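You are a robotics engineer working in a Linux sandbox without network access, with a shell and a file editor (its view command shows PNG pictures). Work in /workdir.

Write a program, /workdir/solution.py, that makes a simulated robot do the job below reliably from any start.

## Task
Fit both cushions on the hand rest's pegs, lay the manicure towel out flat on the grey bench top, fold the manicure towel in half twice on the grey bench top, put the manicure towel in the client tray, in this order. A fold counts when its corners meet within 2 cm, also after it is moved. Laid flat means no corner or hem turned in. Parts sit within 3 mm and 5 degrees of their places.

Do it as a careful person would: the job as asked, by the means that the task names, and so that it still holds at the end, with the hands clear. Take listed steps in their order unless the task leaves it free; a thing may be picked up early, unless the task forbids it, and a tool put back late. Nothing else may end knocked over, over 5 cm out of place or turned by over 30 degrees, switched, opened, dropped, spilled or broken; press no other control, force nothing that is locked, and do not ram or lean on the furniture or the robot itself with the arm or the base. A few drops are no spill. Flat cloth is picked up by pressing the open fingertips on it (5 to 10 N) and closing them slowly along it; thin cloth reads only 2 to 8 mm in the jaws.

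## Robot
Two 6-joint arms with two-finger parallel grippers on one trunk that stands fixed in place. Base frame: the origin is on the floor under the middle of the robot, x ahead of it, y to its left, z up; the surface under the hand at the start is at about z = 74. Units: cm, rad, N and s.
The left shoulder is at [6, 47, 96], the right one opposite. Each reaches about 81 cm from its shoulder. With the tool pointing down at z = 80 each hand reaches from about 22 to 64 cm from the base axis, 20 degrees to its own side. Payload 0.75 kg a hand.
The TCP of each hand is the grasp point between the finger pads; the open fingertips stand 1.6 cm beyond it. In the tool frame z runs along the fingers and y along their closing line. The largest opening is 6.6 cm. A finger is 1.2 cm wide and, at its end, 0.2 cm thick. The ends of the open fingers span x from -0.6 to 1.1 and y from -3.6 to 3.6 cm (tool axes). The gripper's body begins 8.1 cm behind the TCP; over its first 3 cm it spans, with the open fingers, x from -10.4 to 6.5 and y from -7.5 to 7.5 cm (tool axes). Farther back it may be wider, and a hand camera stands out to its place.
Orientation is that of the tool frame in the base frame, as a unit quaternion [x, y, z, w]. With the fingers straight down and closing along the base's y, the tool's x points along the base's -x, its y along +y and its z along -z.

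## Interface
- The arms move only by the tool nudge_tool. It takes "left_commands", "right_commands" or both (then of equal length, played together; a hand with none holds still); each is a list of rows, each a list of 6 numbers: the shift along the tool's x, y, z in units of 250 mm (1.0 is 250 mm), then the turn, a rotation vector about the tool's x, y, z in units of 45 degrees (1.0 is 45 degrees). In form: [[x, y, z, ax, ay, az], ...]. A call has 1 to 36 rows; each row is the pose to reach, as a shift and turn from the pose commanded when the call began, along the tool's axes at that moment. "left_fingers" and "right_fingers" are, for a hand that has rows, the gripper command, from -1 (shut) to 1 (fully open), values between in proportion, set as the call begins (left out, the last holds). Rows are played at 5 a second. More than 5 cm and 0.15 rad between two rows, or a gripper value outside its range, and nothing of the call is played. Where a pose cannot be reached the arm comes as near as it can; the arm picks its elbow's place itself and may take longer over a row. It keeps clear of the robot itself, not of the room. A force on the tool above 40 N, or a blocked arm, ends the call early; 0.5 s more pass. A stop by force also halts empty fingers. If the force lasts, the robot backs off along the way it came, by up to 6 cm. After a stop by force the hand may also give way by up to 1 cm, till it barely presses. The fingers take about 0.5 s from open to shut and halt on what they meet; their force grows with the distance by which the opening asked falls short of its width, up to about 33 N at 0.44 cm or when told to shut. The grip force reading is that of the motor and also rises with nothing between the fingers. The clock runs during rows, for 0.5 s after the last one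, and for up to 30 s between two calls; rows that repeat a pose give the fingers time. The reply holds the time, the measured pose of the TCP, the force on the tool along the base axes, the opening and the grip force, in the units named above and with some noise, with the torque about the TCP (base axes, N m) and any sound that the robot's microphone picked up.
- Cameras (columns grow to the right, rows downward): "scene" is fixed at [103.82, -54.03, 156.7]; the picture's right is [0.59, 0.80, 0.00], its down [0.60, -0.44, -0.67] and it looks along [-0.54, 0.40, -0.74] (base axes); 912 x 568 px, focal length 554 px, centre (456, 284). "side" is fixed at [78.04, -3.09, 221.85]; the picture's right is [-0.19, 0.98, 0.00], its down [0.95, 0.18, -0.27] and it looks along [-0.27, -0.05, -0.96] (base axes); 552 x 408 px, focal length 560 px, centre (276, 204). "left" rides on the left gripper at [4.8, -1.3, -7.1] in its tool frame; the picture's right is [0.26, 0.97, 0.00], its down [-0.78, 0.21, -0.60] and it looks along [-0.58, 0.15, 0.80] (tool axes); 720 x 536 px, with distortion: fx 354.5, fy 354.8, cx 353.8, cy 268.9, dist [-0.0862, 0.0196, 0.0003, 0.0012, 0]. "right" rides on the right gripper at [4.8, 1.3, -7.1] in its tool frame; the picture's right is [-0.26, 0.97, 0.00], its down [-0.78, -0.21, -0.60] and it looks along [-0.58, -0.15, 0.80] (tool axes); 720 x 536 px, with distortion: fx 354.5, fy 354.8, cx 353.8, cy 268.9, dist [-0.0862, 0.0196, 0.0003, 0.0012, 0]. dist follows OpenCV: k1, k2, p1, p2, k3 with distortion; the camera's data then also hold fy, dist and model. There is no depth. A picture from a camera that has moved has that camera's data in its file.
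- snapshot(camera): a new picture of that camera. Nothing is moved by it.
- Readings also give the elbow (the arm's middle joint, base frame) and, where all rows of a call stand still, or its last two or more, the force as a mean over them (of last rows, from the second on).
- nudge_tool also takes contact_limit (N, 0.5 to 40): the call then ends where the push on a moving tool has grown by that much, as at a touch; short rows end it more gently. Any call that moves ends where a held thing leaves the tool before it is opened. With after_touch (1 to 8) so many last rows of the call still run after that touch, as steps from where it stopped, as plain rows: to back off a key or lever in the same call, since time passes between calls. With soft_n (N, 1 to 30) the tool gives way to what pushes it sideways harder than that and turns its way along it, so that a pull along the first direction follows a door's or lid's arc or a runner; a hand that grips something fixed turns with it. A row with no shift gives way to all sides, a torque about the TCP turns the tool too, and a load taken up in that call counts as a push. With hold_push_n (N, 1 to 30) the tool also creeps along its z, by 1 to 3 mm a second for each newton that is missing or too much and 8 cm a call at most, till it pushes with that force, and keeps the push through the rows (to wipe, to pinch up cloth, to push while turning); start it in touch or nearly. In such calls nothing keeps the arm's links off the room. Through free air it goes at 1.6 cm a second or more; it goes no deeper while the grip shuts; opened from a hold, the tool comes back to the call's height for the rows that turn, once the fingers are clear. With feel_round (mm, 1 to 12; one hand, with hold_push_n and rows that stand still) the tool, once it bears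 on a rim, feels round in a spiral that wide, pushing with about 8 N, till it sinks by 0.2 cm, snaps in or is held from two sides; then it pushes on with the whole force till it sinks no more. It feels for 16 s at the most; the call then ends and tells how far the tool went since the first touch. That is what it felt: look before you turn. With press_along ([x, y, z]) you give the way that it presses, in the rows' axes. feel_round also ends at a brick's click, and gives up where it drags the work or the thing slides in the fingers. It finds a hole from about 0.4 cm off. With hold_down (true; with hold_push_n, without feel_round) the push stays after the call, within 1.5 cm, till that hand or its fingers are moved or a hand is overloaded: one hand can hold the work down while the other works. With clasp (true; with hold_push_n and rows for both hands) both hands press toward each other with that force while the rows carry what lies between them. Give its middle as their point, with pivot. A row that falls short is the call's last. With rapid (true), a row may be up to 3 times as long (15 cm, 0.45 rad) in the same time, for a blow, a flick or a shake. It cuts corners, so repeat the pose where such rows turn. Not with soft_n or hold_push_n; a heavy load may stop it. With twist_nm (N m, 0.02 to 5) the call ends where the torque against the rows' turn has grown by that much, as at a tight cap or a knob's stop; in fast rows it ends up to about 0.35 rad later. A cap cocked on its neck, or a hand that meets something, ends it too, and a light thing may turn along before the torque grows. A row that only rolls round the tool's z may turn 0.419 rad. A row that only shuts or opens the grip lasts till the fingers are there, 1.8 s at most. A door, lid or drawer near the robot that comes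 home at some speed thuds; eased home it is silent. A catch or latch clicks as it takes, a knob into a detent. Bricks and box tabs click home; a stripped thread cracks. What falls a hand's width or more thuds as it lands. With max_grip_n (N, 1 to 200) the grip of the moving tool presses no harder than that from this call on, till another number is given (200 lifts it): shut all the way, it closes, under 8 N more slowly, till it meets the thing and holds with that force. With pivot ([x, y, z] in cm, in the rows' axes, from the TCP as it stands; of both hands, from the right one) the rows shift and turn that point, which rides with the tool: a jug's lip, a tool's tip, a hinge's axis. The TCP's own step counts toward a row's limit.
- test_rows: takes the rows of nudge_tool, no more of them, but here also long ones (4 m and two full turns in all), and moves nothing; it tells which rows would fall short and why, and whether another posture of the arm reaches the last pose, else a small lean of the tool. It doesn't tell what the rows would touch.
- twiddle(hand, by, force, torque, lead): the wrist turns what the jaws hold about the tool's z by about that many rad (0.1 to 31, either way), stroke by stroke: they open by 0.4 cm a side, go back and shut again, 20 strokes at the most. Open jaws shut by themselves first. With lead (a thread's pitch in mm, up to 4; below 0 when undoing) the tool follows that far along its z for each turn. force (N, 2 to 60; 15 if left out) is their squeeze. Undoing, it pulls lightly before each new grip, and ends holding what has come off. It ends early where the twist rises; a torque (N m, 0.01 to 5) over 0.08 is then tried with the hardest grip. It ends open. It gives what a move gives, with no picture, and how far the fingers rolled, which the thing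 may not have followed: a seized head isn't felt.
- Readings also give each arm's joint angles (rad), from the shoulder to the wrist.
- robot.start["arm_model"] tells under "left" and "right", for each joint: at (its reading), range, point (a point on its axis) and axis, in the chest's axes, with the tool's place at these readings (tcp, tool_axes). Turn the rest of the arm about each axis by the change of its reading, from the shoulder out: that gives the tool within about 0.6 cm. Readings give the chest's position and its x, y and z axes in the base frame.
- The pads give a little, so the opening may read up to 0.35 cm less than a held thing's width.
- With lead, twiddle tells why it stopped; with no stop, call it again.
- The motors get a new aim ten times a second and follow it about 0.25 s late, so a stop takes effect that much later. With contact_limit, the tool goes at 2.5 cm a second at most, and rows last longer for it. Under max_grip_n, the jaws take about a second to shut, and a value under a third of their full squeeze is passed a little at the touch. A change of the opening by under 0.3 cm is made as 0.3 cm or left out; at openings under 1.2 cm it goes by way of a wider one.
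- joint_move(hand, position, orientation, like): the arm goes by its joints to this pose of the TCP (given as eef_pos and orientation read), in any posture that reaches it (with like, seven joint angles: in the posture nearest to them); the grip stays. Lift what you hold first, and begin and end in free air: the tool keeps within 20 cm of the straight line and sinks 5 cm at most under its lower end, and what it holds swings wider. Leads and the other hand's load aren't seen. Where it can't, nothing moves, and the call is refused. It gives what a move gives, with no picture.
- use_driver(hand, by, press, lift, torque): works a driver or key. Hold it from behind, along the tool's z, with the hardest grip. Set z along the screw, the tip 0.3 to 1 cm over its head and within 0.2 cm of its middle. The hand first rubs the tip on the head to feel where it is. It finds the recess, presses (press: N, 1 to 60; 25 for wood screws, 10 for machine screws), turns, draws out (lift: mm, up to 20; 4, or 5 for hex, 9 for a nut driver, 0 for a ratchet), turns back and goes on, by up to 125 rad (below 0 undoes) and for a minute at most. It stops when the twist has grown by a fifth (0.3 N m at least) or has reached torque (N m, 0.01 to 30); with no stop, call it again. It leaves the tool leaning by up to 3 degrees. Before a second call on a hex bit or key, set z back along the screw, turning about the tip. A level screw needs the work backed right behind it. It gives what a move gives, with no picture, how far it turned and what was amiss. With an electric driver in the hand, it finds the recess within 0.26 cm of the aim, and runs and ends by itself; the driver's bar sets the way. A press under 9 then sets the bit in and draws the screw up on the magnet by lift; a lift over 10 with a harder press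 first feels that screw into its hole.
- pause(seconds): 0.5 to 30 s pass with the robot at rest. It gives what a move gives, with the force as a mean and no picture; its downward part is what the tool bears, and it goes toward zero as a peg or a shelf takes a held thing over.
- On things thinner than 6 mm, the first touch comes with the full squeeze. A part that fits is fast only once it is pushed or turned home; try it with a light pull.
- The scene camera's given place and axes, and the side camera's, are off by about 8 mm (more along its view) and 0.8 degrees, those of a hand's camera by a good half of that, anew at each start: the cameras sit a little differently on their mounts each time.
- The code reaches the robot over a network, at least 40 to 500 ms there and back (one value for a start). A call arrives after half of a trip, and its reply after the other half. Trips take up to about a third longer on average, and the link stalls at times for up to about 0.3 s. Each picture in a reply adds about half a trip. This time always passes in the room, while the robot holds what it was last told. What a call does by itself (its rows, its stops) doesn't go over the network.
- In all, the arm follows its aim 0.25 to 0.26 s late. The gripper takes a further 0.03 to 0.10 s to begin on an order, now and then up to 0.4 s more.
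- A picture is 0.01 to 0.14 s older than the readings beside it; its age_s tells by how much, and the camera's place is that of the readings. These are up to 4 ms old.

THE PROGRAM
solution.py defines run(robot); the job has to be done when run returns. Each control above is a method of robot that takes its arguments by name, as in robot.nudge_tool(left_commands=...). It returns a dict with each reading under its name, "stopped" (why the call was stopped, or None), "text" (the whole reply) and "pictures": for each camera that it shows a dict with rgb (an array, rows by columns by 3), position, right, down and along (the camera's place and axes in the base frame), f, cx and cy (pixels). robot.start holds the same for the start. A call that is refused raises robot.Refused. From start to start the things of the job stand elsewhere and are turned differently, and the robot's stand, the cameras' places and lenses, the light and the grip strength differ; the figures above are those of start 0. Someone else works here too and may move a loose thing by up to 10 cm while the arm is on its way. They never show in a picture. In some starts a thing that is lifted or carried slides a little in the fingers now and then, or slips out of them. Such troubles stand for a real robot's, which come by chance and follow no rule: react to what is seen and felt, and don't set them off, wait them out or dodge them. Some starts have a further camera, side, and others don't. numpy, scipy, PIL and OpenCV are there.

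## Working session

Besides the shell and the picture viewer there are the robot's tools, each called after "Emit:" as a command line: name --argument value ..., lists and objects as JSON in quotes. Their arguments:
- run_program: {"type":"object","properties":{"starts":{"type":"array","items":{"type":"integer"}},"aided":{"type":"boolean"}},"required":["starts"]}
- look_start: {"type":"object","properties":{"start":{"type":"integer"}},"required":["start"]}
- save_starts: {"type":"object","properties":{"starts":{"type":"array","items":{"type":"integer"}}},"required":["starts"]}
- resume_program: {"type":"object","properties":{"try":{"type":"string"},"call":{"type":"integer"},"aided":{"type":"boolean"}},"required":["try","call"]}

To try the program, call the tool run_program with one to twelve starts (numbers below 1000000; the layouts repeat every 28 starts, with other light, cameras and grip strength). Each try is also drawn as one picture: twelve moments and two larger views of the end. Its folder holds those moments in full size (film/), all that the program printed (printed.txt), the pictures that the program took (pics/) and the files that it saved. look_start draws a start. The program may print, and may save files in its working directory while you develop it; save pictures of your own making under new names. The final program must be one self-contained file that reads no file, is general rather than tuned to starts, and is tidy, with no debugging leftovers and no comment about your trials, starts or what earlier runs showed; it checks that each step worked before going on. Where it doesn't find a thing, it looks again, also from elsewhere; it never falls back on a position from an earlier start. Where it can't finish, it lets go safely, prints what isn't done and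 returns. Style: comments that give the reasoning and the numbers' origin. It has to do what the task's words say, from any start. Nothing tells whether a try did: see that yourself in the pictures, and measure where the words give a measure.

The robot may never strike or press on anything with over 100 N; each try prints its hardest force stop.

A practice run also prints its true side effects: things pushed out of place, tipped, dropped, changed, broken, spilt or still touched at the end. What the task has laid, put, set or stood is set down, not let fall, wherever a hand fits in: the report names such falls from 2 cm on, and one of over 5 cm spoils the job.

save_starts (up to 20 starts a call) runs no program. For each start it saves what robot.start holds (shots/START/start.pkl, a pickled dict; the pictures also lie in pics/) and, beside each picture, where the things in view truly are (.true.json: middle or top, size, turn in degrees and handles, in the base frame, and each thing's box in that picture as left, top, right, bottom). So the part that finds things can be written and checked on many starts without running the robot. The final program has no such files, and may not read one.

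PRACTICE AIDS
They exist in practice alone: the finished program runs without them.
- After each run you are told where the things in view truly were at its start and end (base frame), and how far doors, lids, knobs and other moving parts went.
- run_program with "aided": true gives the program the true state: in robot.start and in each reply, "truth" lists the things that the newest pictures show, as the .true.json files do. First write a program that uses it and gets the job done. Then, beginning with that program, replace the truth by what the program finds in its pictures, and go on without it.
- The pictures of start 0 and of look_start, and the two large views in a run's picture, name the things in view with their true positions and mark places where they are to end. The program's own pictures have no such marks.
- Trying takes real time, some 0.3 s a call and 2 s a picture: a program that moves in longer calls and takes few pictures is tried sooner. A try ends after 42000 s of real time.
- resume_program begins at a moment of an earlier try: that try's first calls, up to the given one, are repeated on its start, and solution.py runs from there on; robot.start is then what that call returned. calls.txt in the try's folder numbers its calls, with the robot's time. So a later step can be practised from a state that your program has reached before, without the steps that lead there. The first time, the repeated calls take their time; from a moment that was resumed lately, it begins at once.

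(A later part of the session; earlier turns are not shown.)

```bash
cd /workdir; cat dev/y.py dev/z.py dev/t24.py dev/c7.py dev/ld.py dev/mock.py; cat dev/cur
```

```text
OFF=np.array([.7,.25])
def roll_of(rig,h): return np.arcsin(rig.pose(h).R[2,1])
def rock(rig,h,point,by,F=8,rows=2):
    R=rig.pose(h).R; axis=R.T@unit(np.cross(R[:,1],UP)); down=unit(point-rig.arms[h].shoulder)
    way=unit(np.cross(np.cross(UP,down),down)); way*=-np.sign(way[2])
    shift=R.T@((point-rig.tips(h))*[1,1,0])
    rig.send({h+'_commands':[list(shift/25)+list(axis*by/(np.pi/4))]*rows},None,dict(hold_push_n=F,press_along=(R.T@way).tolist(),pivot=TIP.tolist()))
    return roll_of(rig,h),rig.tips(h)[2]-74
def press(rig,hand,pose,F=8):
    pt=pose.apply(TIP); E=lambda: rig.tips(hand)-pt
    rig.settle(hand,pose.shifted(1.6*UP),0.12)
    rig.move(hand,pose.shifted(0.4*UP),speed=0.4); b=E()
    r,z=rock(rig,hand,pt,0,rows=6); c=E(); r0=r
    r1,z1=rock(rig,hand,pt,.035-r); d=E(); r2,z2=rock(rig,hand,pt,-.04-r1); r=r2; e=E()
    level=(r1+r2)/2+(z2-z1)/(rig.arms[hand].opening+.7); k=0
    while abs(level-r)>.005 and k<4: r,z=rock(rig,hand,pt,level-r); k+=1
    log('  press',hand,b,c,d,e,E(),'first %.1f level %.1f roll %.1f'%tuple(np.degrees([r0,level,r])),k,rig.arms[hand].force)
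def shut(rig,hands,soft=6):
    rig.hold(hands,14,{h:0 for h in hands},max_grip_n=soft); a=[rig.arms[h].opening for h in hands]
    rig.hold(hands,4,{h:0 for h in hands},max_grip_n=33); log('  shut',a,[rig.arms[h].opening for h in hands],np.degrees([roll_of(rig,h) for h in hands]))
def pair(rig,grips,xy,height,yaw,tilt=0):
    out={}
    for h,(along,axes) in grips.items():
        arm=rig.arms[h]; point=at_height(np.array(xy)+along*direction(yaw+np.pi/2),height)
        poses=[tip_pose(point,about_z(yaw)@about_y(-t)@axes) for t in np.radians(sorted(np.arange(-66,67,3),key=lambda t:abs(t-tilt)))]
        out[h]=next((p for p in poses if arm.ease(p)>0.3),max(poses,key=arm.ease))
    return out
def run_two(rig,goals,speed=2):
    rig.follow({h:[g[h] for g in goals] for h in HANDS},speed=speed)
def span(rig): return norm(rig.tips('left')-rig.tips('right'))
def lay(rig,G,end_xy,yaw,L,ramp=10,end=.6,speed=2.5,top=1.0,tilt=0):
    P=lambda d,hh: pair(rig,G,np.array(end_xy)+d*direction(yaw),hh,yaw,tilt)
    run_two(rig,[P(L-2.5+ramp,L+5)],2); rig.hold(HANDS,3); run_two(rig,[P(L-2.5+ramp,L+top)],1); tw(rig,'start'); log('span',span(rig))
    run_two(rig,[P(L-2.5+ramp/2,L+top/2-1.25),P(L-2.5,L-2.5),P((L-1.5)/2,(L-1)/2),P(1,1.5)],speed); run_two(rig,[P(0,end)],1)
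    k=tw(rig,'laid'); log(dist(k),np.degrees([np.arccos(-rig.pose(h).R[2,2]) for h in HANDS]),'span',span(rig))
def let_go(rig,tag):
    rig.hold(HANDS,4,{h:2.5 for h in HANDS})
    rig.follow({h:[rig.pose(h).shifted(-4*rig.pose(h).R[:,2]),rig.pose(h).shifted(-4*rig.pose(h).R[:,2]+[0,8*side(h),10])] for h in HANDS},speed=1.5)
    rig.park(); k=tw(rig,tag); log('DIST',dist(k)); rig.look('side'); return k
def dist(c): return np.array([norm(c[i]-c[j]) for i,j in ((0,3),(1,2),(0,1),(3,2),(0,2),(1,3))])
def pat(rig,h,xy,F=8):
    pose=level_pose(rig,h,at_height(xy,0),bearing(rig,h,xy),0,0,[rest_obstacle(rig)])
    rig.travel({h:pose.shifted(5*UP)},grips={h:0}); rig.move(h,pose.shifted(.4*UP),speed=.8)
    rig.hold([h],6,hold_push_n=F,press_along=(pose.R.T@-UP).tolist()); rig.move(h,rig.pose(h).shifted(5*UP),speed=1.5)
def hang(rig,P,yaw,height,pull):
    T={h:rig.tips(h)[:2] for h in HANDS}; c=(T['left']+T['right'])/2
    d=norm(P['left'].apply(TIP)-P['right'].apply(TIP))
    grips=lambda d:{h:(side(h)*d/2,about_z(-yaw)@P[h].R) for h in HANDS}
    run_two(rig,[pair(rig,grips(d),c,hh,yaw) for hh in (4,height-1)],1.5); s0=span(rig)
    run_two(rig,[pair(rig,grips(d+pull),c,height,yaw)],.5); rig.hold(HANDS,3)
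    k=tw(rig,'hang'); L=rig.tips('left')[2]-k[:,2].mean(); log('L',L,dist(k),'span',d,s0,span(rig))
    return grips(span(rig)),c,L
def fold1(rig,pl,pr,end_xy,op=5,ramp=10,pull=1.2):
    yaw=angle_of(pl-pr)-np.pi/2; pts={'left':pl,'right':pr}
    P={h:level_pose(rig,h,at_height(pts[h],0),yaw-side(h)*np.pi/2,0,op,period=2*np.pi) for h in HANDS}
    rig.travel({h:P[h].shifted(5*UP) for h in HANDS},grips={h:op for h in HANDS},max_grip_n=33)
    for h in HANDS: press(rig,h,P[h])
    tw(rig,'pressed'); shut(rig,HANDS); tw(rig,'pinched')
    G,c,L=hang(rig,P,yaw,18,pull)
    lay(rig,G,end_xy,0,12.2,ramp); return let_go(rig,'fold 1')
def fold2(rig,pn,pf,op=5,ln=10,pull=.5,tilt=25):
    yaw=angle_of(pf-pn)
    P={'left':tip_pose(at_height(pn,0),tool_axes(yaw+np.pi,-np.radians(ln))),'right':tip_pose(at_height(pf,0),tool_axes(yaw,0))}
    log('ease',np.array([rig.arms[h].ease(P[h]) for h in HANDS]))
    rig.travel({'right':P['right'].shifted(5*UP),'left':P['left'].shifted([0,18,8])},grips={h:op for h in HANDS},max_grip_n=33)
    press(rig,'right',P['right'])
    rig.move('left',P['left'].shifted([-1,0,4]),P['left'].shifted(2*UP),speed=1.5)
    press(rig,'left',P['left']); tw(rig,'pressed')
    shut(rig,HANDS); tw(rig,'pinched')
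    G,c,L=hang(rig,P,yaw+np.pi/2,24,pull)
    lay(rig,G,(c[0],-14),np.pi/2,18.4,end=.8,tilt=tilt); return let_go(rig,'fold 2')
LEVEL={'left':.003,'right':-.008}
def quick(rig,h,pose,F=8):
    pt=pose.apply(TIP)
    rig.settle(h,pose.shifted(1.6*UP),0.12); rig.move(h,pose.shifted(0.4*UP),speed=0.4)
    r,z=rock(rig,h,pt,0,F,rows=6); k=0
    while abs(LEVEL[h]-r)>.005 and k<4: r,z=rock(rig,h,pt,LEVEL[h]-r,F); k+=1
    return np.r_[rig.tips(h)-pt,np.degrees(r)]
def soft_shut(rig,hands,soft=6):
    for k in range(5):
        b=[rig.arms[h].opening for h in hands]; rig.hold(hands,6,{h:0 for h in hands},max_grip_n=soft); a=[rig.arms[h].opening for h in hands]
        if k and max(np.array(b)-a)<.15: break
    rig.hold(hands,4,{h:0 for h in hands},max_grip_n=33); return a,[rig.arms[h].opening for h in hands]
def relieve(rig,h):
    rock(rig,h,rig.tips(h),0,F=1,rows=7)
def go(rig,h,*poses,speed=.8):
    for _ in range(2):
        if rig.play(rig.paths({h:poses},speed)): return
        poses=poses[-1:]
def own(rig,tag):
    k=tw(rig,tag); return k+np.r_[OFF,0]
def tilted(rig,h,point,axes):
    arm,outward=rig.arms[h],bearing(rig,h,point)
    poses=[tip_pose(point,about_z(outward)@about_y(-t)@about_z(-outward)@axes) for t in np.radians(sorted(np.arange(-30,90,3),key=abs))]
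    return next((p for p in poses if arm.ease(p)>0.4),max(poses,key=arm.ease))
def down(rig,h,pose,F=8):
    pt=pose.apply(TIP)
    rig.move(h,pose.shifted(1.5*UP),speed=1.5); rig.settle(h,pose.shifted(1.5*UP),0.2); rig.move(h,pose.shifted(0.3*UP),speed=0.6)
    r,z=rock(rig,h,pt,0,F,rows=5); k=0
    want=np.arcsin(pose.R[2,1])
    while abs(r-want)>.012 and k<2: r,z=rock(rig,h,pt,1.3*(want-r),F); k+=1
    log('  down',h,rig.tips(h)-pt,np.degrees(r),k)
def rx(a): return rotation([np.radians(a),0,0])
def square_corner(points,guess,outs):
    outs=np.array(outs,float); c=np.array(guess,float)
    for reach in (3,1.5,.8):
        for i in (0,1):
            a,b=(points-c)@outs[i],(points-c)@outs[1-i]
            on=(abs(a)<reach)&(b<-.8-reach/3)&(b>-3-reach)
            if on.sum()>5: c=c+np.median(a[on])*outs[i]
            elif reach<1: log('no edge',i)
    return c
def shut_shift(rig,shifts,soft=12):
    call={h+'_commands':rig.rows(h,[rig.aim(h).shifted(np.array(s)*f) for f in (.35,.6,.85,1,1)]) for h,s in shifts.items()}
    rig.send(call,{h:0 for h in shifts},dict(max_grip_n=soft)); rig.hold(list(shifts),1,{h:0 for h in shifts},max_grip_n=33)
def close(rig,hands):
    rig.hold(hands,5,{h:0 for h in hands},max_grip_n=12); rig.hold(hands,1,{h:0 for h in hands},max_grip_n=33)
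def fit_rect(points,place,half,scales=(2,.7,.25)):
    values={'p':np.array(place,float),'h':np.array(half,float)}
    f=lambda v,s: box_distance(unplaced(v['p'],points),v['h'])
    robust_fit([(['p','h'],f)],values,{'p':(values['p'].copy(),PLACE_PRIOR),'h':(values['h'].copy(),1.0)},scales)
    log('rect',values['p'][:2],np.degrees(values['p'][2]),2*values['h'],len(points),np.percentile(abs(f(values,1)),[50,90]))
    return values['p'],values['h']
def edge_at(points,place,sign,guess,wide=2):
    u=unplaced(place,points); on=(abs(u[:,1])<wide)&(abs(sign*u[:,0]-guess)<2)
    e=np.median(sign*u[on,0]) if on.sum()>4 else guess
    log('  edge',sign,e,guess,on.sum()); return e
def transfer(rig,guess,tray):
    o=np.pi/4; A=tool_axes(o,0)
    rig.travel({'right':tip_pose(at_height(guess+[-1,-1],9),A)},grips={'right':6.6},max_grip_n=33)
    c=square_corner(towel_edge(rig.look('right'),.6),guess,[[0,-1],[-1,0]]); log('corner',c,guess); pr=c+2.8*direction(o)
    down(rig,'right',tip_pose(at_height(pr,0),A)); rig.look('right')
    close(rig,['right']); relieve(rig,'right'); rig.look('right'); k=own(rig,'apex')
    end=placed(tray,np.array([-10,7.])+2.8*np.array([.707,-.707])); a=tray[2]-np.radians(35); u=direction(a)
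    def go_(pts,speed=2):
        rig.move('right',*[tilted(rig,'right',at_height(p,hh),tool_axes(b,0)) for p,hh,b in pts],speed=speed); k=own(rig,'carry'); log(dist(k)); rig.look('side'); return k
    go_([(pr,3,o),(pr+[2,3],12,o),(pr+[7,10],22,o),(pr+[8,12],27,o)])
    k=go_([(end+25*u,27,a)]); rig.hold(['right'],3); k=own(rig,'hang'); L=np.clip(rig.tips('right')[2]-k[:,2].mean(),20,24); log('L',L)
    go_([(end+25*u,L+1.4,a),(end+(L-2.5)*u,L-2,a),(end+L/2*u,L/2+.5,a),(end+u,2.5,a),(end,1.6,a)])
    rig.hold(['right'],3,{'right':2.2}); rig.move('right',rig.pose('right').shifted(3*UP),rig.pose('right').shifted(20*UP),speed=2)
    k=own(rig,'tray'); log('RES',dist(k)); rig.look('right'); rig.look('side'); clock(rig)
def drag_in(rig,h,tray,start_dir):
    # low drag into the tray, the gripped corner leading
    p0=rig.tips(h)[:2]; R0=rig.pose(h).R; a=tray[2]-np.radians(35); u=direction(a)
    end=placed(tray,np.array([10,-7.]))-2.4*u
    pts=[(p0,3,start_dir),(p0+[-2,-3],12,start_dir-.3),(p0+[-8,-10],20,start_dir-.8),(end-30*u+[0,3],21,a),(end-22*u,15,a),(end-14*u,8,a),(end-5*u,3.5,a),(end,1.6,a)]
    for seg in (pts[:2],pts[2:4],pts[4:6],pts[6:]):
        rig.move(h,*[tilted(rig,h,at_height(p,hh),tool_axes(b,0)) for p,hh,b in seg],speed=2); k=own(rig,'carry'); log(dist(k))
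    rig.hold([h],3,{h:2.0}); rig.move(h,rig.pose(h).shifted(3*UP),rig.pose(h).shifted(20*UP),speed=2)
    k=own(rig,'tray'); log('RES',dist(k)); rig.look(h); rig.look('side'); clock(rig)
def stack_grab(rig,guess):
    o=np.pi/4; h='right'
    rig.travel({h:tilted(rig,h,at_height(guess+[1,1],9),tool_axes(o,0))},grips={h:6.6},max_grip_n=33)
    c=square_corner(towel_edge(rig.look(h),.4),guess,[[0,1],[1,0]]); log('corner',c,guess); pr=c-3.0*direction(o)
    down(rig,h,level_pose(rig,h,at_height(pr,0),o,0,6.6,period=2*np.pi)); rig.look(h)
    close(rig,[h]); relieve(rig,h); rig.look(h); k=own(rig,'stack'); log(dist(k))
    drag_in(rig,h,np.array([45.9,-38.25,np.radians(6)]),o)
def hover(rig,h,lift):
    target=rig.pose(h).shifted(lift*UP); relieve(rig,h); zs=[]
    for _ in range(7):
        zs.append(rig.pose(h).p[2]-target.p[2])
        if zs[-1]>-.12: break
        rig.move(h,target,speed=.5)
    log('  hover',h,np.array(zs),rig.pose(h).p-target.p,np.degrees(roll_of(rig,h)))
def see_strip(rig):
    mid=(rig.tips('left')+rig.tips('right'))[:2]/2
    rig.hold(HANDS,2,{h:2.5 for h in HANDS}); rig.rise(HANDS,4); rig.follow({h:[rig.pose(h).shifted([5,0,9])] for h in HANDS},grips={h:6.6 for h in HANDS}); k=own(rig,'fold 1')
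    return fit_rect(np.concatenate([towel_edge(rig.look(h),.3) for h in HANDS]),np.r_[mid+[6,0],0],[6.8,19.6])
def staged(rig,pl,half,DY=0):
    yaw=pl[2]
    R={'left':tool_axes(yaw+np.pi,-np.radians(10)),'right':tool_axes(yaw,0)}
    P=lambda h,x,hh=0: tip_pose(at_height(placed(pl,np.array([x,DY])),hh),R[h])
    G={'right':P('right',half[0]-1.3),'left':P('left',-half[0]+1.4)}
    rig.travel({'right':G['right'].shifted(4*UP),'left':G['left'].shifted([0,16,9])},grips={h:6.6 for h in HANDS},max_grip_n=33)
    press(rig,'right',G['right']); rig.move('left',G['left'].shifted([-1,0,4])); press(rig,'left',G['left'])
    rig.hold(HANDS,4,{h:2 for h in HANDS},max_grip_n=12); tw(rig,'humped')
    hover(rig,'right',.45)
    close(rig,HANDS); tw(rig,'pinched')
    return hang(rig,G,yaw+np.pi/2,24,.5)
def edge_carry(rig,guess,tray,op=4.5,out=1.0,bias=4.5):
    h='right'
    rig.travel({h:tilted(rig,h,at_height(guess+[8,-4],12),tool_axes(0,0))},grips={h:6.6},max_grip_n=33)
    pl,half=fit_rect(towel_edge(rig.look(h),.5),np.r_[guess,0],[7,10]); yaw=pl[2]
    R=about_z(yaw)@rx(bias)@tool_axes(0,0); g=tip_pose(at_height(placed(pl,np.array([0,-half[1]-out+op/2])),0),R); log('fingers',g.apply([.35,-2,1.6]),g.apply([.35,2,1.6]))
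    rig.travel({h:g.shifted(4*UP)},grips={h:op}); down(rig,h,g); rig.look(h)
    rig.hold([h],4,{h:1.6},max_grip_n=12); rig.look(h); tw(rig,'J'); close(rig,[h]); relieve(rig,h); rig.look(h); k=tw(rig,'edge'); log(dist(k))
    p0=rig.tips(h)[:2]; a=tray[2]; u=direction(a); end=placed(tray,np.array([-8.5,0.]))
    def go_(pts,speed=2):
        rig.move(h,*[tilted(rig,h,at_height(p,hh),about_z(b+np.pi/2)@about_y(-np.radians(t))@tool_axes(-np.pi/2,0)) for p,hh,b,t in pts],speed=speed); k=tw(rig,'carry'); log(dist(k)); return k
    go_([(p0+[0,-1],4,yaw,0),(p0+[0,2],11,yaw,0)],1.5); rig.look('side')
    go_([(p0+[0,8],19,yaw,0),(p0+[0,9],24,yaw,0)],1.5); rig.look(h)
    b=a-np.pi/2
    k=go_([((p0+end+27*u)/2,24,b/2,0),(end+27*u,24,b,10)]); L=np.clip(rig.tips(h)[2]-k[:,2].mean(),16,20); log('L',L)
    go_([(end+27*u,L+1.5,b,20),(end+17*u,L-3,b,25)])
    go_([(end+8*u,7,b,30),(end+u,2.5,b,35),(end,1.7,b,35)]); rig.look('side')
    rig.hold([h],3,{h:2.0}); p=rig.pose(h); rig.move(h,p.shifted(-3*p.R[:,2]),p.shifted(-3*p.R[:,2]+[-4,0,18]),speed=1.5)
    k=tw(rig,'tray'); log('RES',dist(k)); rig.look(h); rig.look('side'); clock(rig)
def unjam(rig,h):
    base=rig.pose(h); pt=rig.tips(h); pt[2]=max(pt[2],74+1.0); axis=unit(np.cross(base.R[:,1],UP))
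    for r in (18,-18,32,-32):
        if rig.arms[h].opening<.7: break
        rig.hold([h],2,{h:1.9}); go(rig,h,tip_pose(pt,rotation(axis*np.radians(r))@base.R),speed=1); close(rig,[h]); log('  unjam',r,rig.arms[h].opening); rig.look(h)
    if norm(rotvec(base.R.T@rig.pose(h).R))>.1: go(rig,h,tip_pose(pt,base.R))
def staged(rig,pl,half,DY=0,op=4.0,up=1.6):
    yaw=pl[2]
    R={'left':tool_axes(yaw+np.pi,-np.radians(10)),'right':tool_axes(yaw,0)}
    P=lambda h,x,hh=0: tip_pose(at_height(placed(pl,np.array([x,DY])),hh),R[h])
    G={'right':P('right',half[0]-1.4),'left':P('left',-half[0]+1.4)}
    rig.travel({'right':G['right'].shifted(4*UP),'left':G['left'].shifted([0,16,9])},grips={h:op for h in HANDS},max_grip_n=33)
    press(rig,'right',G['right']); rig.move('left',G['left'].shifted([-1,0,4])); press(rig,'left',G['left'])
    floor={h:rig.pose(h) for h in HANDS}
    close(rig,HANDS); tw(rig,'seed'); rig.look('right')
    for h in HANDS: relieve(rig,h)
    for _ in range(4):
        rig.play(rig.paths({h:[floor[h].shifted(up*UP)] for h in HANDS},.6)); z=[rig.pose(h).p[2]-floor[h].p[2] for h in HANDS]; log('  up',np.array(z))
        if min(z)>up-.35: break
    tw(rig,'tent'); rig.look('right')
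    rig.hold(['right'],3,{'right':3.6}); rig.look('right')
    low=floor['right'].shifted(.5*UP)
    for _ in range(4):
        go(rig,'right',low,speed=.5); e=rig.pose('right').p-low.p; log('  low',e)
        if e[2]<.15: break
    rig.look('right'); close(rig,['right']); tw(rig,'regrip'); rig.look('right'); unjam(rig,'right')
    return hang(rig,G,yaw+np.pi/2,24,.5)
def staged(rig,pl,half,DY=0,roll=35):
    yaw=pl[2]
    R={'left':tool_axes(yaw+np.pi,-np.radians(10)),'right':tool_axes(yaw,0)}
    P=lambda h,x,y,hh=0: tip_pose(at_height(placed(pl,np.array([x,y])),hh),R[h])
    G={'right':P('right',half[0]-1.4,DY),'left':P('left',-half[0]+1.4,0)}
    rig.travel({'right':G['right'].shifted(4*UP),'left':G['left'].shifted([0,16,9])},grips={h:6.6 for h in HANDS},max_grip_n=33)
    press(rig,'right',G['right']); rig.move('left',G['left'].shifted([-1,0,4])); press(rig,'left',G['left'])
    rig.hold(HANDS,4,{h:2.0 for h in HANDS},max_grip_n=12); tw(rig,'humped'); rig.look('right'); rig.look('left')
    close(rig,['left']); h='right'; p0=rig.pose(h); t0=rig.tips(h); relieve(rig,h); rig.look(h)
    g=tip_pose(t0+[0,-.3,.8],rotation(np.r_[direction(yaw),0]*np.radians(roll))@p0.R)
    go(rig,h,p0.shifted(.8*UP),g,speed=.5); log('  rolled',rig.pose(h).p-g.p)
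    go(rig,h,g,speed=.5); log('  rolled',rig.pose(h).p-g.p); rig.look(h)
    close(rig,[h]); tw(rig,'pinched'); rig.look(h)
    return hang(rig,G,yaw+np.pi/2,24,.5)
def staged(rig,pl,half,DY=0,op=5.3):
    yaw=pl[2]
    R={'left':tool_axes(yaw+np.pi,-np.radians(10)),'right':tool_axes(yaw,0)}
    P=lambda h,x,hh=0: tip_pose(at_height(placed(pl,np.array([x,DY])),hh),R[h])
    G={'right':P('right',half[0]-1.3),'left':P('left',-half[0]+1.4)}
    rig.travel({'right':G['right'].shifted(4*UP),'left':G['left'].shifted([0,16,9])},grips={h:op for h in HANDS},max_grip_n=33)
    press(rig,'right',G['right']); rig.move('left',G['left'].shifted([-1,0,4])); press(rig,'left',G['left'])
    rig.hold(HANDS,4,{h:2 for h in HANDS},max_grip_n=12); tw(rig,'humped'); rig.look('right')
    hover(rig,'right',.45)
    close(rig,HANDS); tw(rig,'pinched')
    return G,yaw
def apex_drag(rig,guess,tray):
    h='right'; o=np.pi/4
    rig.travel({h:tip_pose(at_height(guess+[0,0],11),tool_axes(o,0))},grips={h:6.6},max_grip_n=33)
    pts=towel_edge(rig.look(h),.5); pl,half=fit_rect(pts,np.r_[guess+[7,10],0],[7,10])
    c=square_corner(pts,placed(pl,-half),[-direction(pl[2]+np.pi/2),-direction(pl[2])]); o+=pl[2]; log('corner',c,guess); pr=c+2.4*direction(o)
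    rig.travel({h:tip_pose(at_height(pr,4),tool_axes(o,0))},grips={h:5.8}); down(rig,h,tip_pose(at_height(pr,0),tool_axes(o,0))); rig.look(h)
    close(rig,[h]); relieve(rig,h); rig.look(h); k=own(rig,'apex'); log(dist(k))
    diag=angle_of(half)+pl[2]; end=tray[:2]+9.8*direction(tray[2]-np.radians(35)); pivot=pr+15*direction(diag); poses=[]
    n=int(norm(end-pr)/2)
    for s in np.linspace(0,1,n+1):
        p=pr+s*(end-pr); a=angle_of(pivot-p); pivot=p+15*direction(a)
        hh=min(1.5+s*n*.7,5,1.2+(1-s)*n*1.5)
        poses.append(tip_pose(at_height(p,hh),tool_axes(o+a-diag,0)))
    log('final diag',np.degrees(a)-180,[round(rig.arms[h].ease(p),1) for p in poses[::4]])
    for seg in np.array_split(np.arange(n+1),4):
        rig.move(h,*[poses[i] for i in seg],speed=2); k=own(rig,'carry'); log(dist(k)); rig.look('side')
    rig.hold([h],3,{h:2.5}); rig.move(h,rig.pose(h).shifted(3*UP),rig.pose(h).shifted(20*UP),speed=2)
    k=own(rig,'tray'); log('RES',dist(k)); rig.look(h); rig.look('side'); clock(rig)
@guarded
def run(robot):
    rig,_=restore(robot,BLOB); clock(rig)
    pl,half=see_strip(rig)
    G,yaw=staged(rig,pl,half,0,5.3)
    if not .28<rig.arms['right'].opening<.65:
        for h in HANDS: rock(rig,h,rig.tips(h),0,F=6,rows=5)
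        rig.hold(HANDS,6,{h:6.6 for h in HANDS}); tw(rig,'undone'); rig.rise(HANDS,4); rig.follow({h:[rig.pose(h).shifted([0,side(h)*12,9])] for h in HANDS}); k=tw(rig,'free'); log(dist(k)); rig.look('side')
        G,yaw=staged(rig,pl,half,-.15,6.6)
    G,c,L=hang(rig,G,yaw+np.pi/2,24,.5)
    lay(rig,G,(c[0],-15),np.pi/2,np.clip(L,16.5,19),ramp=12,top=.3,end=1.0,tilt=38); k=let_go(rig,'fold 2'); log('RES',dist(k)); clock(rig)
    if dist(k).max()>5: return
    tray=np.array([45.9,-38.25,np.radians(6)]); goal=np.array([48.5,-42,np.radians(-38)])
    slide_tray(rig,tray,goal); tray=find_tray(rig); tray[2]=goal[2]+wrap(tray[2]-goal[2],np.pi); log('tray',tray[:2],np.degrees(tray[2])); clock(rig)
    apex_drag(rig,np.array([c[0]-7,-16.]),tray)
from ld import *
def hem_contrast(view, start, end):
    light = np.log(view.rgb.mean(-1) + 6)
    along, across = np.linspace(0.33, 0.68, 72), np.arange(-2.5, 2.5, 0.06)
    normal = unit(end - start)[::-1] * [1, -1]
    best = 0
    for skew in np.arange(-1.5, 1.6, 0.1):
        offsets = across + skew * np.linspace(-1, 1, len(along))[:, None]
        points = (start + along[:, None] * (end - start))[:, None] + offsets[..., None] * normal
        pixels, seen = view.pixels(np.concatenate([points, np.full(offsets.shape + (1,), BENCH_Z + 0.3)], -1))
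        strip = sample(light, pixels).reshape(6, -1, len(across)).mean(1)
        lines = gaussian_filter1d(strip, 7, axis=1) - gaussian_filter1d(strip, 1, axis=1)
        best = max(best, np.abs(np.median(lines, 0))[12:-12].max())
    return best
for run in ('016','017','020','021'):
    rig,L=load_run(f'/workdir/runs/{run}_start5',sorted(glob.glob(f'/workdir/runs/{run}_start5/cp_*.pkl'))[0].split('cp_')[1][:-4])
    for l in L:
        T=[t for t in (l['truth'] or []) if t['name']=='manicure towel']
        if not T or not .55<T[0]['lies_open']<.62: continue
        c=np.array(T[0]['own_corners'])[:,:2]+[.5,.1]; v=vw(l)
        print(run,l['n'],l['camera'],'right top %.4f left top %.4f'%(hem_contrast(v,c[1],c[0]),hem_contrast(v,c[3],c[2])))
import sys,pickle,glob,json,os,time
for _f in sorted(glob.glob('/workdir/src/[1-9]*.py')): exec(compile(open(_f).read(),_f,'exec'))
np.set_printoptions(precision=2,suppress=True,linewidth=200)
from mont import montage
def load(f):
    p=json.load(open(f[:-4]+'.json')); p['rgb']=cv2.imread(f)[...,::-1].copy(); return p
def start(s): return pickle.load(open(f'/workdir/shots/{s}/start.pkl','rb'))
def truth(s):
    T=[]
    for f in glob.glob(f'/workdir/shots/{s}/pics/*.true.json'):
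        for t in json.load(open(f))['things']:
            t.pop('box',None)
            if t not in T: T.append(t)
    return T
def bgr(v,g=1): return np.clip(v.rgb*g,0,255).astype(np.uint8)[...,::-1].copy()
def dots(im,u,c,r=1):
    for x in np.atleast_2d(u): 
        if np.all(abs(x)<1e4): cv2.circle(im,tuple(np.round(x).astype(int)),r,c,-1)

def load_run(run,cp='cal'):
    st=pickle.load(open(f'{run}/cp_{cp}.pkl','rb')); rig=Rig.__new__(Rig)
    rig.values=st['values']; rig.greys=st['greys']; rig.fixed_cameras=st['fixed']; rig.priors={}; rig.sightings=[]; rig.arms={}
    rig.__dict__.update(st['more'])
    for h,d in st['arms'].items():
        a=Arm.__new__(Arm); a.__dict__.update({k:(Pose(*v[1:]) if isinstance(v,tuple) and len(v) and isinstance(v[0],str) else v) for k,v in d.items()}); rig.arms[h]=a
    L=pickle.load(open(f'{run}/looks.pkl','rb'))
    fs=sorted((f for f in glob.glob(f'{run}/pics/*.png') if '/000_' not in f),key=lambda f:int(os.path.basename(f).split('_')[0]))
    for l,f in zip(L,fs[-len(L):]): l['file']=f
    return rig,L
def log(*a): pass
def draw(im,view,shape,pose,c):
    for part in shape:
        h=cv2.convexHull((lambda l:(l[:,:2]/np.maximum(l[:,2:],.5)))((view.pose.inverse()@pose).apply(part)).astype(np.float32))[:,0]
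        h=np.concatenate([np.linspace(a,b,12) for a,b in zip(h,np.roll(h,-1,0))])
        u=view.distort(h)*view.focal+view.centre
        cv2.polylines(im,[np.round(u*8).astype(np.int32)],True,c,1,cv2.LINE_AA,3)

def vw(l):
    v=View(l['camera'],load(l['file']),l['grey']); v.pose=Pose(*l['pose'])
    if l['camera'] in HANDS: v.mark_fingers(Pose(*l['hands'][l['camera']]),l['opening'][l['camera']])
    return v
def lift(p,h): return np.c_[p,np.full(len(p),74+h)]
def show(ims,cols,W=1500,f='/workdir/v/a.png'):
    w=W//cols; h=w*ims[0].shape[0]//ims[0].shape[1]; o=[cv2.resize(i,(w,h),interpolation=cv2.INTER_AREA) for i in ims]; o+=[o[0]*0]*(-len(o)%cols)
    cv2.imwrite(f,np.vstack([np.hstack(o[i:i+cols]) for i in range(0,len(o),cols)]))
# kinematic stand-in for crash tests: python3 dev/mock.py RUN  (pictures and truth come from that run)
import sys,os,pickle,glob,json,types,numpy as np,cv2
from scipy.spatial.transform import Rotation as Ro
run=sys.argv[1]; os.makedirs('/tmp/mock',exist_ok=True); os.chdir('/tmp/mock')
G={'__name__':'sol'}; exec(compile(open('/workdir/solution.py').read(),'solution.py','exec'),G)
L=pickle.load(open(f'/workdir/runs/{run}/looks.pkl','rb')); st=pickle.load(open('/workdir/shots/5/start.pkl','rb'))
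class M:
    Refused=type('Refused',(Exception,),{})
    def __init__(s):
        s.start=st; s.t=0; s.cmd={}; s.op={'left':6.6,'right':6.6}
        import base64
        B=pickle.loads(base64.b64decode(G['BLOB'])) if 'BLOB' in G else None
        s.mount={}
        for h in s.op:
            a=G['Arm'](h,st); s.mount[h]=a.mount; s.cmd[h]=G['Pose'](*B['arms'][h]['read'][1:]) if B else a.read
    def reply(s):
        r=dict(time=s.t,stopped=None,text='',truth=[l['truth'] for l in L if l['truth']][0])
        for h in s.op: r.update({h+'_eef_pos':s.cmd[h].p.tolist(),h+'_orientation':Ro.from_matrix(s.cmd[h].R).as_quat().tolist(),h+'_opening':max(s.op[h],.3),h+'_wrist_force':[0,0,0]})
        return r
    def nudge_tool(s,**a):
        for h in s.op:
            rows=a.get(h+'_commands')
            if rows is None: continue
            assert 1<=len(rows)<=36; r=np.array([[0]*6]+rows,float); k=3 if a.get('rapid') else 1
            assert np.linalg.norm(np.diff(r[:,:3],axis=0),axis=1).max()*25<=5*k,('row shift',h)
            Rs=Ro.from_rotvec(r[:,3:]*np.pi/4); assert (Rs[:-1].inv()*Rs[1:]).magnitude().max()<=.15*k,('row turn',h)
            s.cmd[h]=s.cmd[h]@G['Pose'](r[-1,:3]*25,Rs[-1].as_matrix()); n=len(rows)
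            if h+'_fingers' in a: s.op[h]=(a[h+'_fingers']+1)*3.3
        s.t+=.2*n+.7; return s.reply()
    def test_rows(s,**a): return s.reply()
    def pause(s,seconds): s.t+=seconds; return s.reply()
    def snapshot(s,camera):
        f=(sorted(glob.glob(f'/workdir/runs/{run}/pics/*_{camera}.png')) or [f'/workdir/shots/5/pics/000_{camera}.png'])[-1]; p=json.load(open(f[:-4]+'.json')); p['rgb']=cv2.imread(f)[...,::-1].copy()
        if camera in s.op:
            c=s.cmd[camera]@s.mount[camera]; p.update(position=c.p,right=c.R[:,0],down=c.R[:,1],along=c.R[:,2])
        return dict(s.reply(),pictures={camera:p})
m=M(); G['run'](m); print('mock time',round(m.t)); print(open('log.txt').read()[-int(sys.argv[2]) if len(sys.argv)>2 else -600:])
042_start5 318 dev/y.py dev/z.py dev/t24.py
```

```bash
cd /workdir; ls runs | tr '\n' ' '; for r in runs/01[0-9]_* runs/02[0-2]_*; do echo "== $r $(ls $r/pics | wc -l)"; grep -E "^(start|hang|trailed|d |span|M |adjacent|laid|free|both|sheet|shaken)" $r/log.txt 2>/dev/null | cut -c1-170 | head -14; done | head -120
```

```text
003_start0 004_start0 005_start12 005_start2 005_start9 006_start0 006_start21 006_start4 007_start0 007_start21 007_start4 008_start0 008_start1 008_start10 008_start12 008_start2 008_start20 008_start25 008_start3 008_start5 008_start6 008_start7 008_start9 009_start0 009_start3 010_start0 011_start0 011_start1 011_start10 011_start25 011_start3 011_start7 012_start0 012_start7 013_start20 013_start5 013_start7 014_start5 015_start5 016_start5 017_start5 018_start5 019_start5 020_start5 021_start5 022_start5 023_start5 024_start5 025_start5 026_start5 027_start5 028_start5 029_start5 030_start5 031_start5 032_start5 033_start5 034_start5 035_start5 036_start5 037_start5 038_start5 039_start5 040_start5 041_start5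 042_start5 043_start5 044_start5 045_start5 046_start5 047_start5 048_start5 049_start5 050_start5 051_start5 052_start5 053_start5 054_start5 055_start5 056_start5 057_start5 058_start5 059_start5 060_start5 061_start5 062_start5 063_start5 064_start5 065_start5 066_start5 067_start5 068_start5 069_start5 070_start5 == runs/010_start0 8
== runs/011_start0 50
== runs/011_start1 52
== runs/011_start10 52
== runs/011_start25 52
== runs/011_start3 52
== runs/011_start7 52
== runs/012_start0 88
== runs/012_start7 194
== runs/013_start20 80
== runs/013_start5 84
== runs/013_start7 92
== runs/014_start5 46
start n 115 corners [[51.1, 1.2, 74.1], [40.4, -8.0, 74.5], [57.4, -20.4, 74.1], [57.5, -4.6, 75.6]] open 0.27 top 80.8 jaws [6.6, 6.6] tips [29.89 35.9  98.32] [ 30.2  -
hang n 122 corners [[40.5, -10.7, 105.7], [32.2, -6.3, 115.1], [38.7, -18.6, 109.4], [46.6, -16.8, 111.7]] open 0.14 top 126.6 jaws [0.4, 6.6] tips [ 39.55 -11.69 122.43]
trailed n 124 corners [[31.8, 36.6, 74.6], [30.7, 34.1, 78.8], [35.2, 19.7, 74.1], [42.8, 24.3, 74.2]] open 0.21 top 84.4 jaws [0.37, 6.6] tips [40.18 35.05 76.29] [ 30.3
d 15.841696307276294 [36.36 19.68]
hang n 142 corners [[36.8, -7.5, 76.1], [44.9, -14.1, 98.0], [38.5, -11.9, 123.5], [37.7, -19.4, 85.9]] open 0.13 top 123.5 jaws [0.22, 6.6] tips [ 39.92 -12.26 121.59] [
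trailed n 144 corners [[35.9, -3.3, 75.0], [32.9, 13.2, 78.4], [41.1, 34.3, 77.1], [38.9, 2.2, 74.7]] open 0.38 top 78.4 jaws [0.22, 6.6] tips [39.95 35.1  75.86] [ 30.4 
d 38.63137406665251 [36.25 -3.35]
hang n 162 corners [[38.7, -11.4, 123.8], [38.8, -7.3, 85.2], [38.5, -10.0, 75.5], [48.7, -13.9, 99.6]] open 0.11 top 123.8 jaws [0.15, 6.6] tips [ 39.64 -11.53 122.51] [
trailed n 164 corners [[40.9, 34.5, 76.4], [36.6, -0.2, 74.5], [40.3, -8.4, 74.1], [43.0, 26.2, 74.1]] open 0.42 top 77.7 jaws [0.15, 6.6] tips [40.15 34.97 75.84] [ 30.3
d 42.62883021195136 [41.47 -7.64]
both n 177 corners [[40.6, 34.7, 76.4], [37.5, -0.7, 75.0], [40.0, -8.1, 76.8], [42.7, 26.0, 74.1]] open 0.38 top 77.6 jaws [0.13, 0.24] tips [39.88 35.09 75.6 ] [40.78 -
span 41.54865773160685
M hang n 181 corners [[55.5, 17.0, 100.6], [53.5, -18.7, 97.6], [52.8, -24.1, 101.2], [53.9, 3.9, 77.4]] open 0.2 top 101.3 jaws [0.13, 0.22] tips [55.12 17.71 99.69] [ 5
M laid n 183 corners [[33.9, 16.7, 77.1], [32.2, -17.5, 74.4], [32.2, -24.3, 77.1], [51.1, 6.1, 74.1]] open 0.5 top 77.2 jaws [0.15, 0.22] tips [33.58 17.6  76.36] [ 33.8
== runs/015_start5 34
both n 192 corners [[40.6, 34.7, 76.3], [37.8, -0.8, 74.8], [39.7, -8.2, 75.6], [42.5, 25.9, 74.1]] open 0.37 top 77.8 jaws [0.15, 0.24] tips [39.91 35.12 75.53] [40.74 -
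span 41.53184313266967
M hang n 196 corners [[55.5, 16.9, 100.6], [54.0, -18.8, 97.4], [53.0, -24.2, 99.4], [53.8, 4.0, 77.3]] open 0.2 top 100.8 jaws [0.15, 0.24] tips [55.12 17.65 99.71] [ 55
M laid n 198 corners [[34.1, 16.7, 76.4], [31.8, -17.7, 74.5], [31.4, -24.8, 76.2], [51.5, 5.7, 74.1]] open 0.49 top 77.2 jaws [0.15, 0.24] tips [33.67 17.7  75.69] [ 33.
adjacent n 213 corners [[34.0, 20.3, 76.8], [31.7, -17.7, 74.5], [31.3, -24.8, 76.2], [51.8, 4.3, 74.1]] open 0.5 top 76.8 jaws [0.0, 0.24] tips [52.3   4.36 75.95] [ 33.
span 33.770746117095776
sheet n 218 corners [[41.8, -9.0, 75.7], [58.2, -21.7, 81.3], [56.3, -19.2, 103.8], [66.7, -12.9, 74.1]] open 0.21 top 105.1 jaws [0.0, 0.24] tips [ 58.93  13.78 104.66] 
laid n 220 corners [[38.9, -8.1, 75.8], [56.5, -22.4, 74.3], [31.2, -19.1, 75.0], [64.9, -13.4, 74.1]] open 0.28 top 80.0 jaws [0.0, 0.24] tips [33.83 13.79 75.09] [ 33.7
free n 226 corners [[38.9, -8.1, 75.9], [56.5, -22.3, 74.3], [32.3, -18.5, 74.1], [64.9, -13.4, 74.1]] open 0.29 top 79.9 jaws [6.6, 6.6] tips [30.08 35.71 98.45] [ 29.9 
== runs/016_start5 28
shaken n 199 corners [[48.4, 17.1, 110.9], [44.1, -13.0, 88.6], [45.7, -24.4, 109.5], [41.6, 4.0, 89.1]] open 0.21 top 110.9 jaws [0.15, 0.24] tips [ 47.87  18.04 110.03]
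M laid n 205 corners [[33.7, 16.8, 76.8], [54.1, -11.3, 74.1], [31.8, -24.5, 76.3], [49.3, 5.1, 74.1]] open 0.56 top 76.8 jaws [0.15, 0.24] tips [33.44 17.57 75.88] [ 33.
adjacent n 219 corners [[33.8, 20.8, 76.7], [53.8, -11.8, 74.1], [31.4, -24.7, 76.3], [49.4, 4.1, 74.1]] open 0.56 top 76.7 jaws [0.0, 0.24] tips [50.74  3.47 75.96] [ 33
span 31.988745930013465
sheet n 224 corners [[46.1, -10.0, 75.8], [57.4, -22.9, 85.9], [56.1, -19.8, 107.8], [62.8, -20.6, 76.3]] open 0.13 top 109.3 jaws [0.0, 0.24] tips [ 58.97  14.56 108.32]
laid n 226 corners [[45.8, -7.6, 75.9], [57.5, -22.8, 74.4], [31.1, -20.0, 75.1], [61.6, -20.6, 74.1]] open 0.3 top 80.5 jaws [0.0, 0.24] tips [33.66 14.2  75.38] [ 33.76
free n 232 corners [[45.8, -7.6, 75.9], [57.4, -22.8, 74.4], [32.3, -20.4, 74.1], [61.6, -20.6, 74.1]] open 0.31 top 80.4 jaws [6.6, 6.6] tips [30.01 35.93 98.17] [ 29.89
== runs/017_start5 24
M laid n 207 corners [[34.0, 16.8, 76.6], [54.1, -11.7, 74.1], [31.9, -24.9, 76.1], [54.0, 5.8, 74.2]] open 0.57 top 76.9 jaws [0.15, 0.24] tips [33.75 17.63 75.72] [ 33.
adjacent n 222 corners [[34.7, 20.7, 76.7], [54.1, -12.0, 74.1], [31.7, -24.9, 76.2], [53.0, 5.8, 75.6]] open 0.53 top 76.9 jaws [0.22, 0.24] tips [52.49  5.01 76.13] [ 3
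span 34.35228804661522
sheet n 227 corners [[53.7, 15.0, 85.4], [59.8, 0.8, 96.7], [56.1, -18.8, 107.4], [59.1, 14.3, 107.6]] open 0.17 top 109.5 jaws [0.22, 0.26] tips [ 58.57  13.68 108.36] [
laid n 231 corners [[51.2, 14.6, 74.1], [45.8, 0.8, 74.1], [32.4, -19.1, 74.9], [34.8, 15.6, 75.1]] open 0.36 top 79.1 jaws [0.22, 0.46] tips [34.41 14.44 75.91] [ 34.46 
free n 237 corners [[50.9, 15.0, 74.1], [44.6, 2.3, 74.1], [35.1, -19.8, 74.1], [35.0, 16.7, 74.6]] open 0.42 top 77.1 jaws [6.6, 6.6] tips [30.2  35.77 98.26] [ 29.9  -3
== runs/018_start5 38
shaken n 230 corners [[36.8, 12.3, 88.1], [44.4, -0.6, 97.8], [42.8, -22.4, 110.4], [45.6, 12.5, 108.9]] open 0.18 top 111.9 jaws [0.22, 0.31] tips [ 44.8   12.51 109.77]
laid n 234 corners [[33.2, 11.2, 76.8], [45.0, -3.2, 74.1], [46.0, -23.4, 77.2], [48.3, 12.4, 76.5]] open 0.26 top 79.5 jaws [0.22, 0.24] tips [47.61 12.06 77.5 ] [ 47.73
free n 239 corners [[33.0, 12.2, 76.8], [44.9, -2.0, 74.4], [48.9, -21.0, 74.1], [48.4, 15.7, 74.1]] open 0.33 top 77.9 jaws [6.6, 6.6] tips [30.   35.83 98.61] [ 30.13 -
span 18.526760594382868
sheet n 279 corners [[40.9, 13.6, 111.0], [51.1, 16.0, 79.2], [46.2, 1.9, 74.1], [48.5, 16.4, 89.0]] open 0.11 top 112.0 jaws [0.26, 0.0] tips [ 44.91  11.99 110.32] [ 44
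laid n 284 corners [[29.9, 13.9, 75.7], [65.0, 14.1, 74.1], [50.8, 2.5, 74.9], [54.0, 11.6, 74.3]] open 0.28 top 79.9 jaws [0.24, 0.0] tips [33.84 12.   74.46] [ 33.68 -2
free n 297 corners [[28.8, 12.3, 75.3], [64.9, 14.1, 74.1], [50.8, 2.5, 74.9], [54.0, 11.6, 74.3]] open 0.29 top 79.9 jaws [6.56, 6.6] tips [30.   35.99 97.75] [ 30.06 -3
== runs/019_start5 10
== runs/020_start5 22
adjacent n 223 corners [[33.8, 16.9, 76.2], [55.0, -10.9, 74.1], [32.9, -26.1, 74.3], [53.9, 5.8, 74.2]] open 0.6 top 76.4 jaws [0.15, 0.0] tips [33.46 17.78 75.38] [ 52.
span 35.19408652473219
sheet n 226 corners [[45.2, 10.8, 110.9], [54.4, 7.8, 74.1], [32.8, -6.9, 74.3], [51.5, 10.5, 84.4]] open 0.23 top 110.9 jaws [0.15, 0.0] tips [ 45.    11.77 109.86] [ 45
shaken n 228 corners [[45.3, 10.9, 111.0], [51.5, 15.0, 74.1], [34.4, -5.2, 74.4], [51.2, 9.0, 84.5]] open 0.18 top 111.0 jaws [0.15, 0.0] tips [ 45.22  11.82 109.9 ] [ 4
laid n 233 corners [[34.2, 10.9, 75.5], [50.6, 14.9, 74.1], [34.3, -4.3, 74.1], [56.8, 15.4, 74.6]] open 0.24 top 79.5 jaws [0.15, 0.0] tips [33.9  11.66 74.57] [ 33.7  -
free n 252 corners [[33.6, 11.7, 74.6], [50.6, 14.9, 74.1], [34.3, -4.4, 74.1], [56.4, 15.4, 74.1]] open 0.24 top 79.2 jaws [6.56, 6.56] tips [29.94 36.05 97.7 ] [ 30.19 
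== runs/021_start5 24
adjacent n 240 corners [[33.8, 16.9, 76.1], [54.5, -10.2, 76.3], [35.4, -26.9, 74.1], [53.9, 5.7, 74.2]] open 0.58 top 76.3 jaws [0.15, 0.22] tips [33.43 17.8  75.28] [ 5
span 33.89356513993581
sheet n 243 corners [[45.3, 10.5, 110.9], [46.5, -19.9, 110.5], [48.0, -26.8, 87.0], [45.1, 11.2, 83.5]] open 0.11 top 111.3 jaws [0.15, 0.22] tips [ 45.04  11.52 109.98]
shaken n 245 corners [[45.4, 10.4, 110.8], [46.4, -20.0, 110.5], [54.3, -26.2, 89.0], [47.9, 11.1, 83.5]] open 0.22 top 111.3 jaws [0.15, 0.22] tips [ 45.21  11.38 109.83
laid n 250 corners [[34.4, 10.6, 75.3], [35.9, -19.7, 74.7], [57.8, -26.1, 74.7], [58.2, 13.2, 74.2]] open 0.91 top 75.8 jaws [0.15, 0.22] tips [33.9  11.53 74.69] [ 34.3
free n 262 corners [[30.4, 12.1, 76.1], [30.8, -24.4, 76.3], [57.4, -26.1, 74.7], [57.3, 13.3, 74.2]] open 0.97 top 76.3 jaws [6.58, 6.6] tips [30.11 35.91 98.3 ] [ 30.02
== runs/022_start5 24
hang n 278 corners [[42.0, 12.9, 79.6], [41.9, -25.3, 80.6], [45.7, -25.9, 79.8], [43.8, 13.3, 79.4]] open 0.11 top 93.4 jaws [0.29, 0.31] tips [44.06 12.39 91.6 ] [ 44. 
laid n 283 corners [[45.0, 13.8, 74.2], [44.0, -23.7, 74.1], [46.1, -25.9, 74.7], [45.4, 13.7, 74.2]] open 0.48 top 76.2 jaws [0.29, 0.29] tips [33.84 12.16 74.56] [ 33.9
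hang 2 n 299 corners [[43.1, -4.2, 79.7], [42.9, -4.7, 81.1], [47.9, -6.5, 81.0], [41.6, -3.6, 81.4]] open 0.08 top 100.3 jaws [6.6, 0.33] tips [29.98 36.02 98.4 ] [39.83
laid 2 n 305 corners [[46.4, -1.7, 74.6], [46.9, -3.3, 75.7], [52.2, -5.4, 74.2], [46.5, -3.1, 74.7]] open 0.28 top 78.1 jaws [6.6, 0.44] tips [29.96 36.05 98.46] [ 43.17
```

View /workdir/start0/pics/000_scene.png

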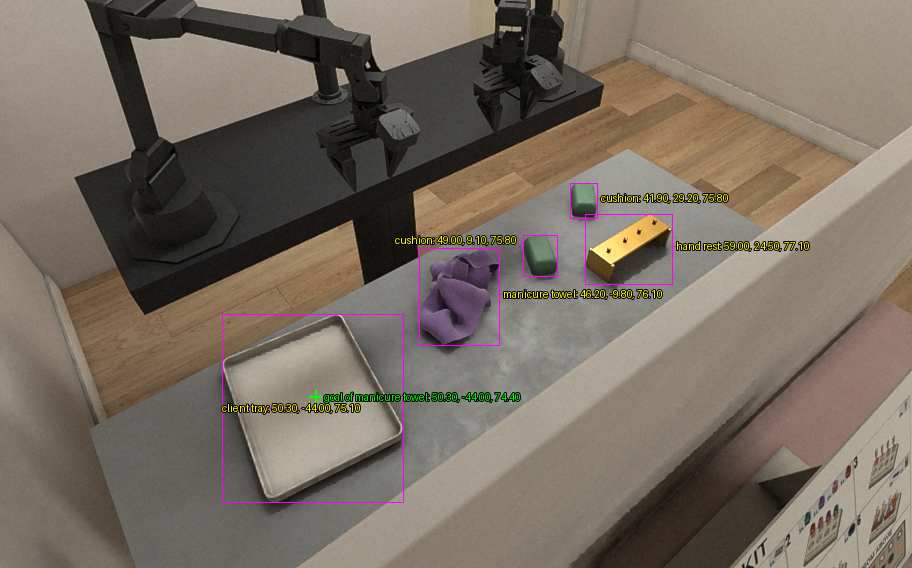

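```bash
cd /workdir; ./crop.sh 014_start5 6; cp v/a.png v/b.png; ./crop.sh 021_start5 4; cut -c1-200 runs/021_start5/log.txt | head -40
```

```text
tray [ 44.6  -35.64   1.64] 94 [0.02 0.07]
right free n 221 corners [[33.8, 16.9, 76.2], [54.1, -11.7, 74.1], [32.4, -26.4, 74.2], [54.0, 5.8, 74.2]] open 0.6 top 76.2 jaws [0.15, 4.51] tips [33.47 17.76 75.41] [ 43.69 -28.6   87.77]
tip [ 54.29 -12.  ] -14.431427726129323
pose right -12.242382326276044 20.00000000000001
  pressed [ 0.06 -0.02  0.6 ] [-5.6 -4.3 10.8]
  shut [0.16 0.03 0.61] [-11.  -10.2  10.3] 0.0
  up [-0.41 -0.48  1.73] 0.0
tip [ 54.93 -10.92] -11.374667075731702
pose right -11.437137412583851 25.000000000000004
  pressed [0.42 0.26 0.64] [-11.8 -11.3  11.4]
  shut [0.67 0.4  0.61] [-10.1  -7.5   9.9] 0.22
  up [-0.04 -0.25  1.63] 0.22
adjacent n 240 corners [[33.8, 16.9, 76.1], [54.5, -10.2, 76.3], [35.4, -26.9, 74.1], [53.9, 5.7, 74.2]] open 0.58 top 76.3 jaws [0.15, 0.22] tips [33.43 17.8  75.28] [ 51.95 -10.58  75.63]
span 33.89356513993581
sheet n 243 corners [[45.3, 10.5, 110.9], [46.5, -19.9, 110.5], [48.0, -26.8, 87.0], [45.1, 11.2, 83.5]] open 0.11 top 111.3 jaws [0.15, 0.22] tips [ 45.04  11.52 109.98] [ 45.06 -22.65 110.79]
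shaken n 245 corners [[45.4, 10.4, 110.8], [46.4, -20.0, 110.5], [54.3, -26.2, 89.0], [47.9, 11.1, 83.5]] open 0.22 top 111.3 jaws [0.15, 0.22] tips [ 45.21  11.38 109.83] [ 44.94 -22.77 110.81]
laid n 250 corners [[34.4, 10.6, 75.3], [35.9, -19.7, 74.7], [57.8, -26.1, 74.7], [58.2, 13.2, 74.2]] open 0.91 top 75.8 jaws [0.15, 0.22] tips [33.9  11.53 74.69] [ 34.32 -22.45  74.77]
 unpinch left [34.03 11.69 74.33] 4.42 [ 5.1 -4.8 10.6]
 unpinch right [ 33.94 -22.52  74.49] 4.49 [ 0.9 -1.9 12.6]
free n 262 corners [[30.4, 12.1, 76.1], [30.8, -24.4, 76.3], [57.4, -26.1, 74.7], [57.3, 13.3, 74.2]] open 0.97 top 76.3 jaws [6.58, 6.6] tips [30.11 35.91 98.3 ] [ 30.02 -36.11  98.1 ]
```

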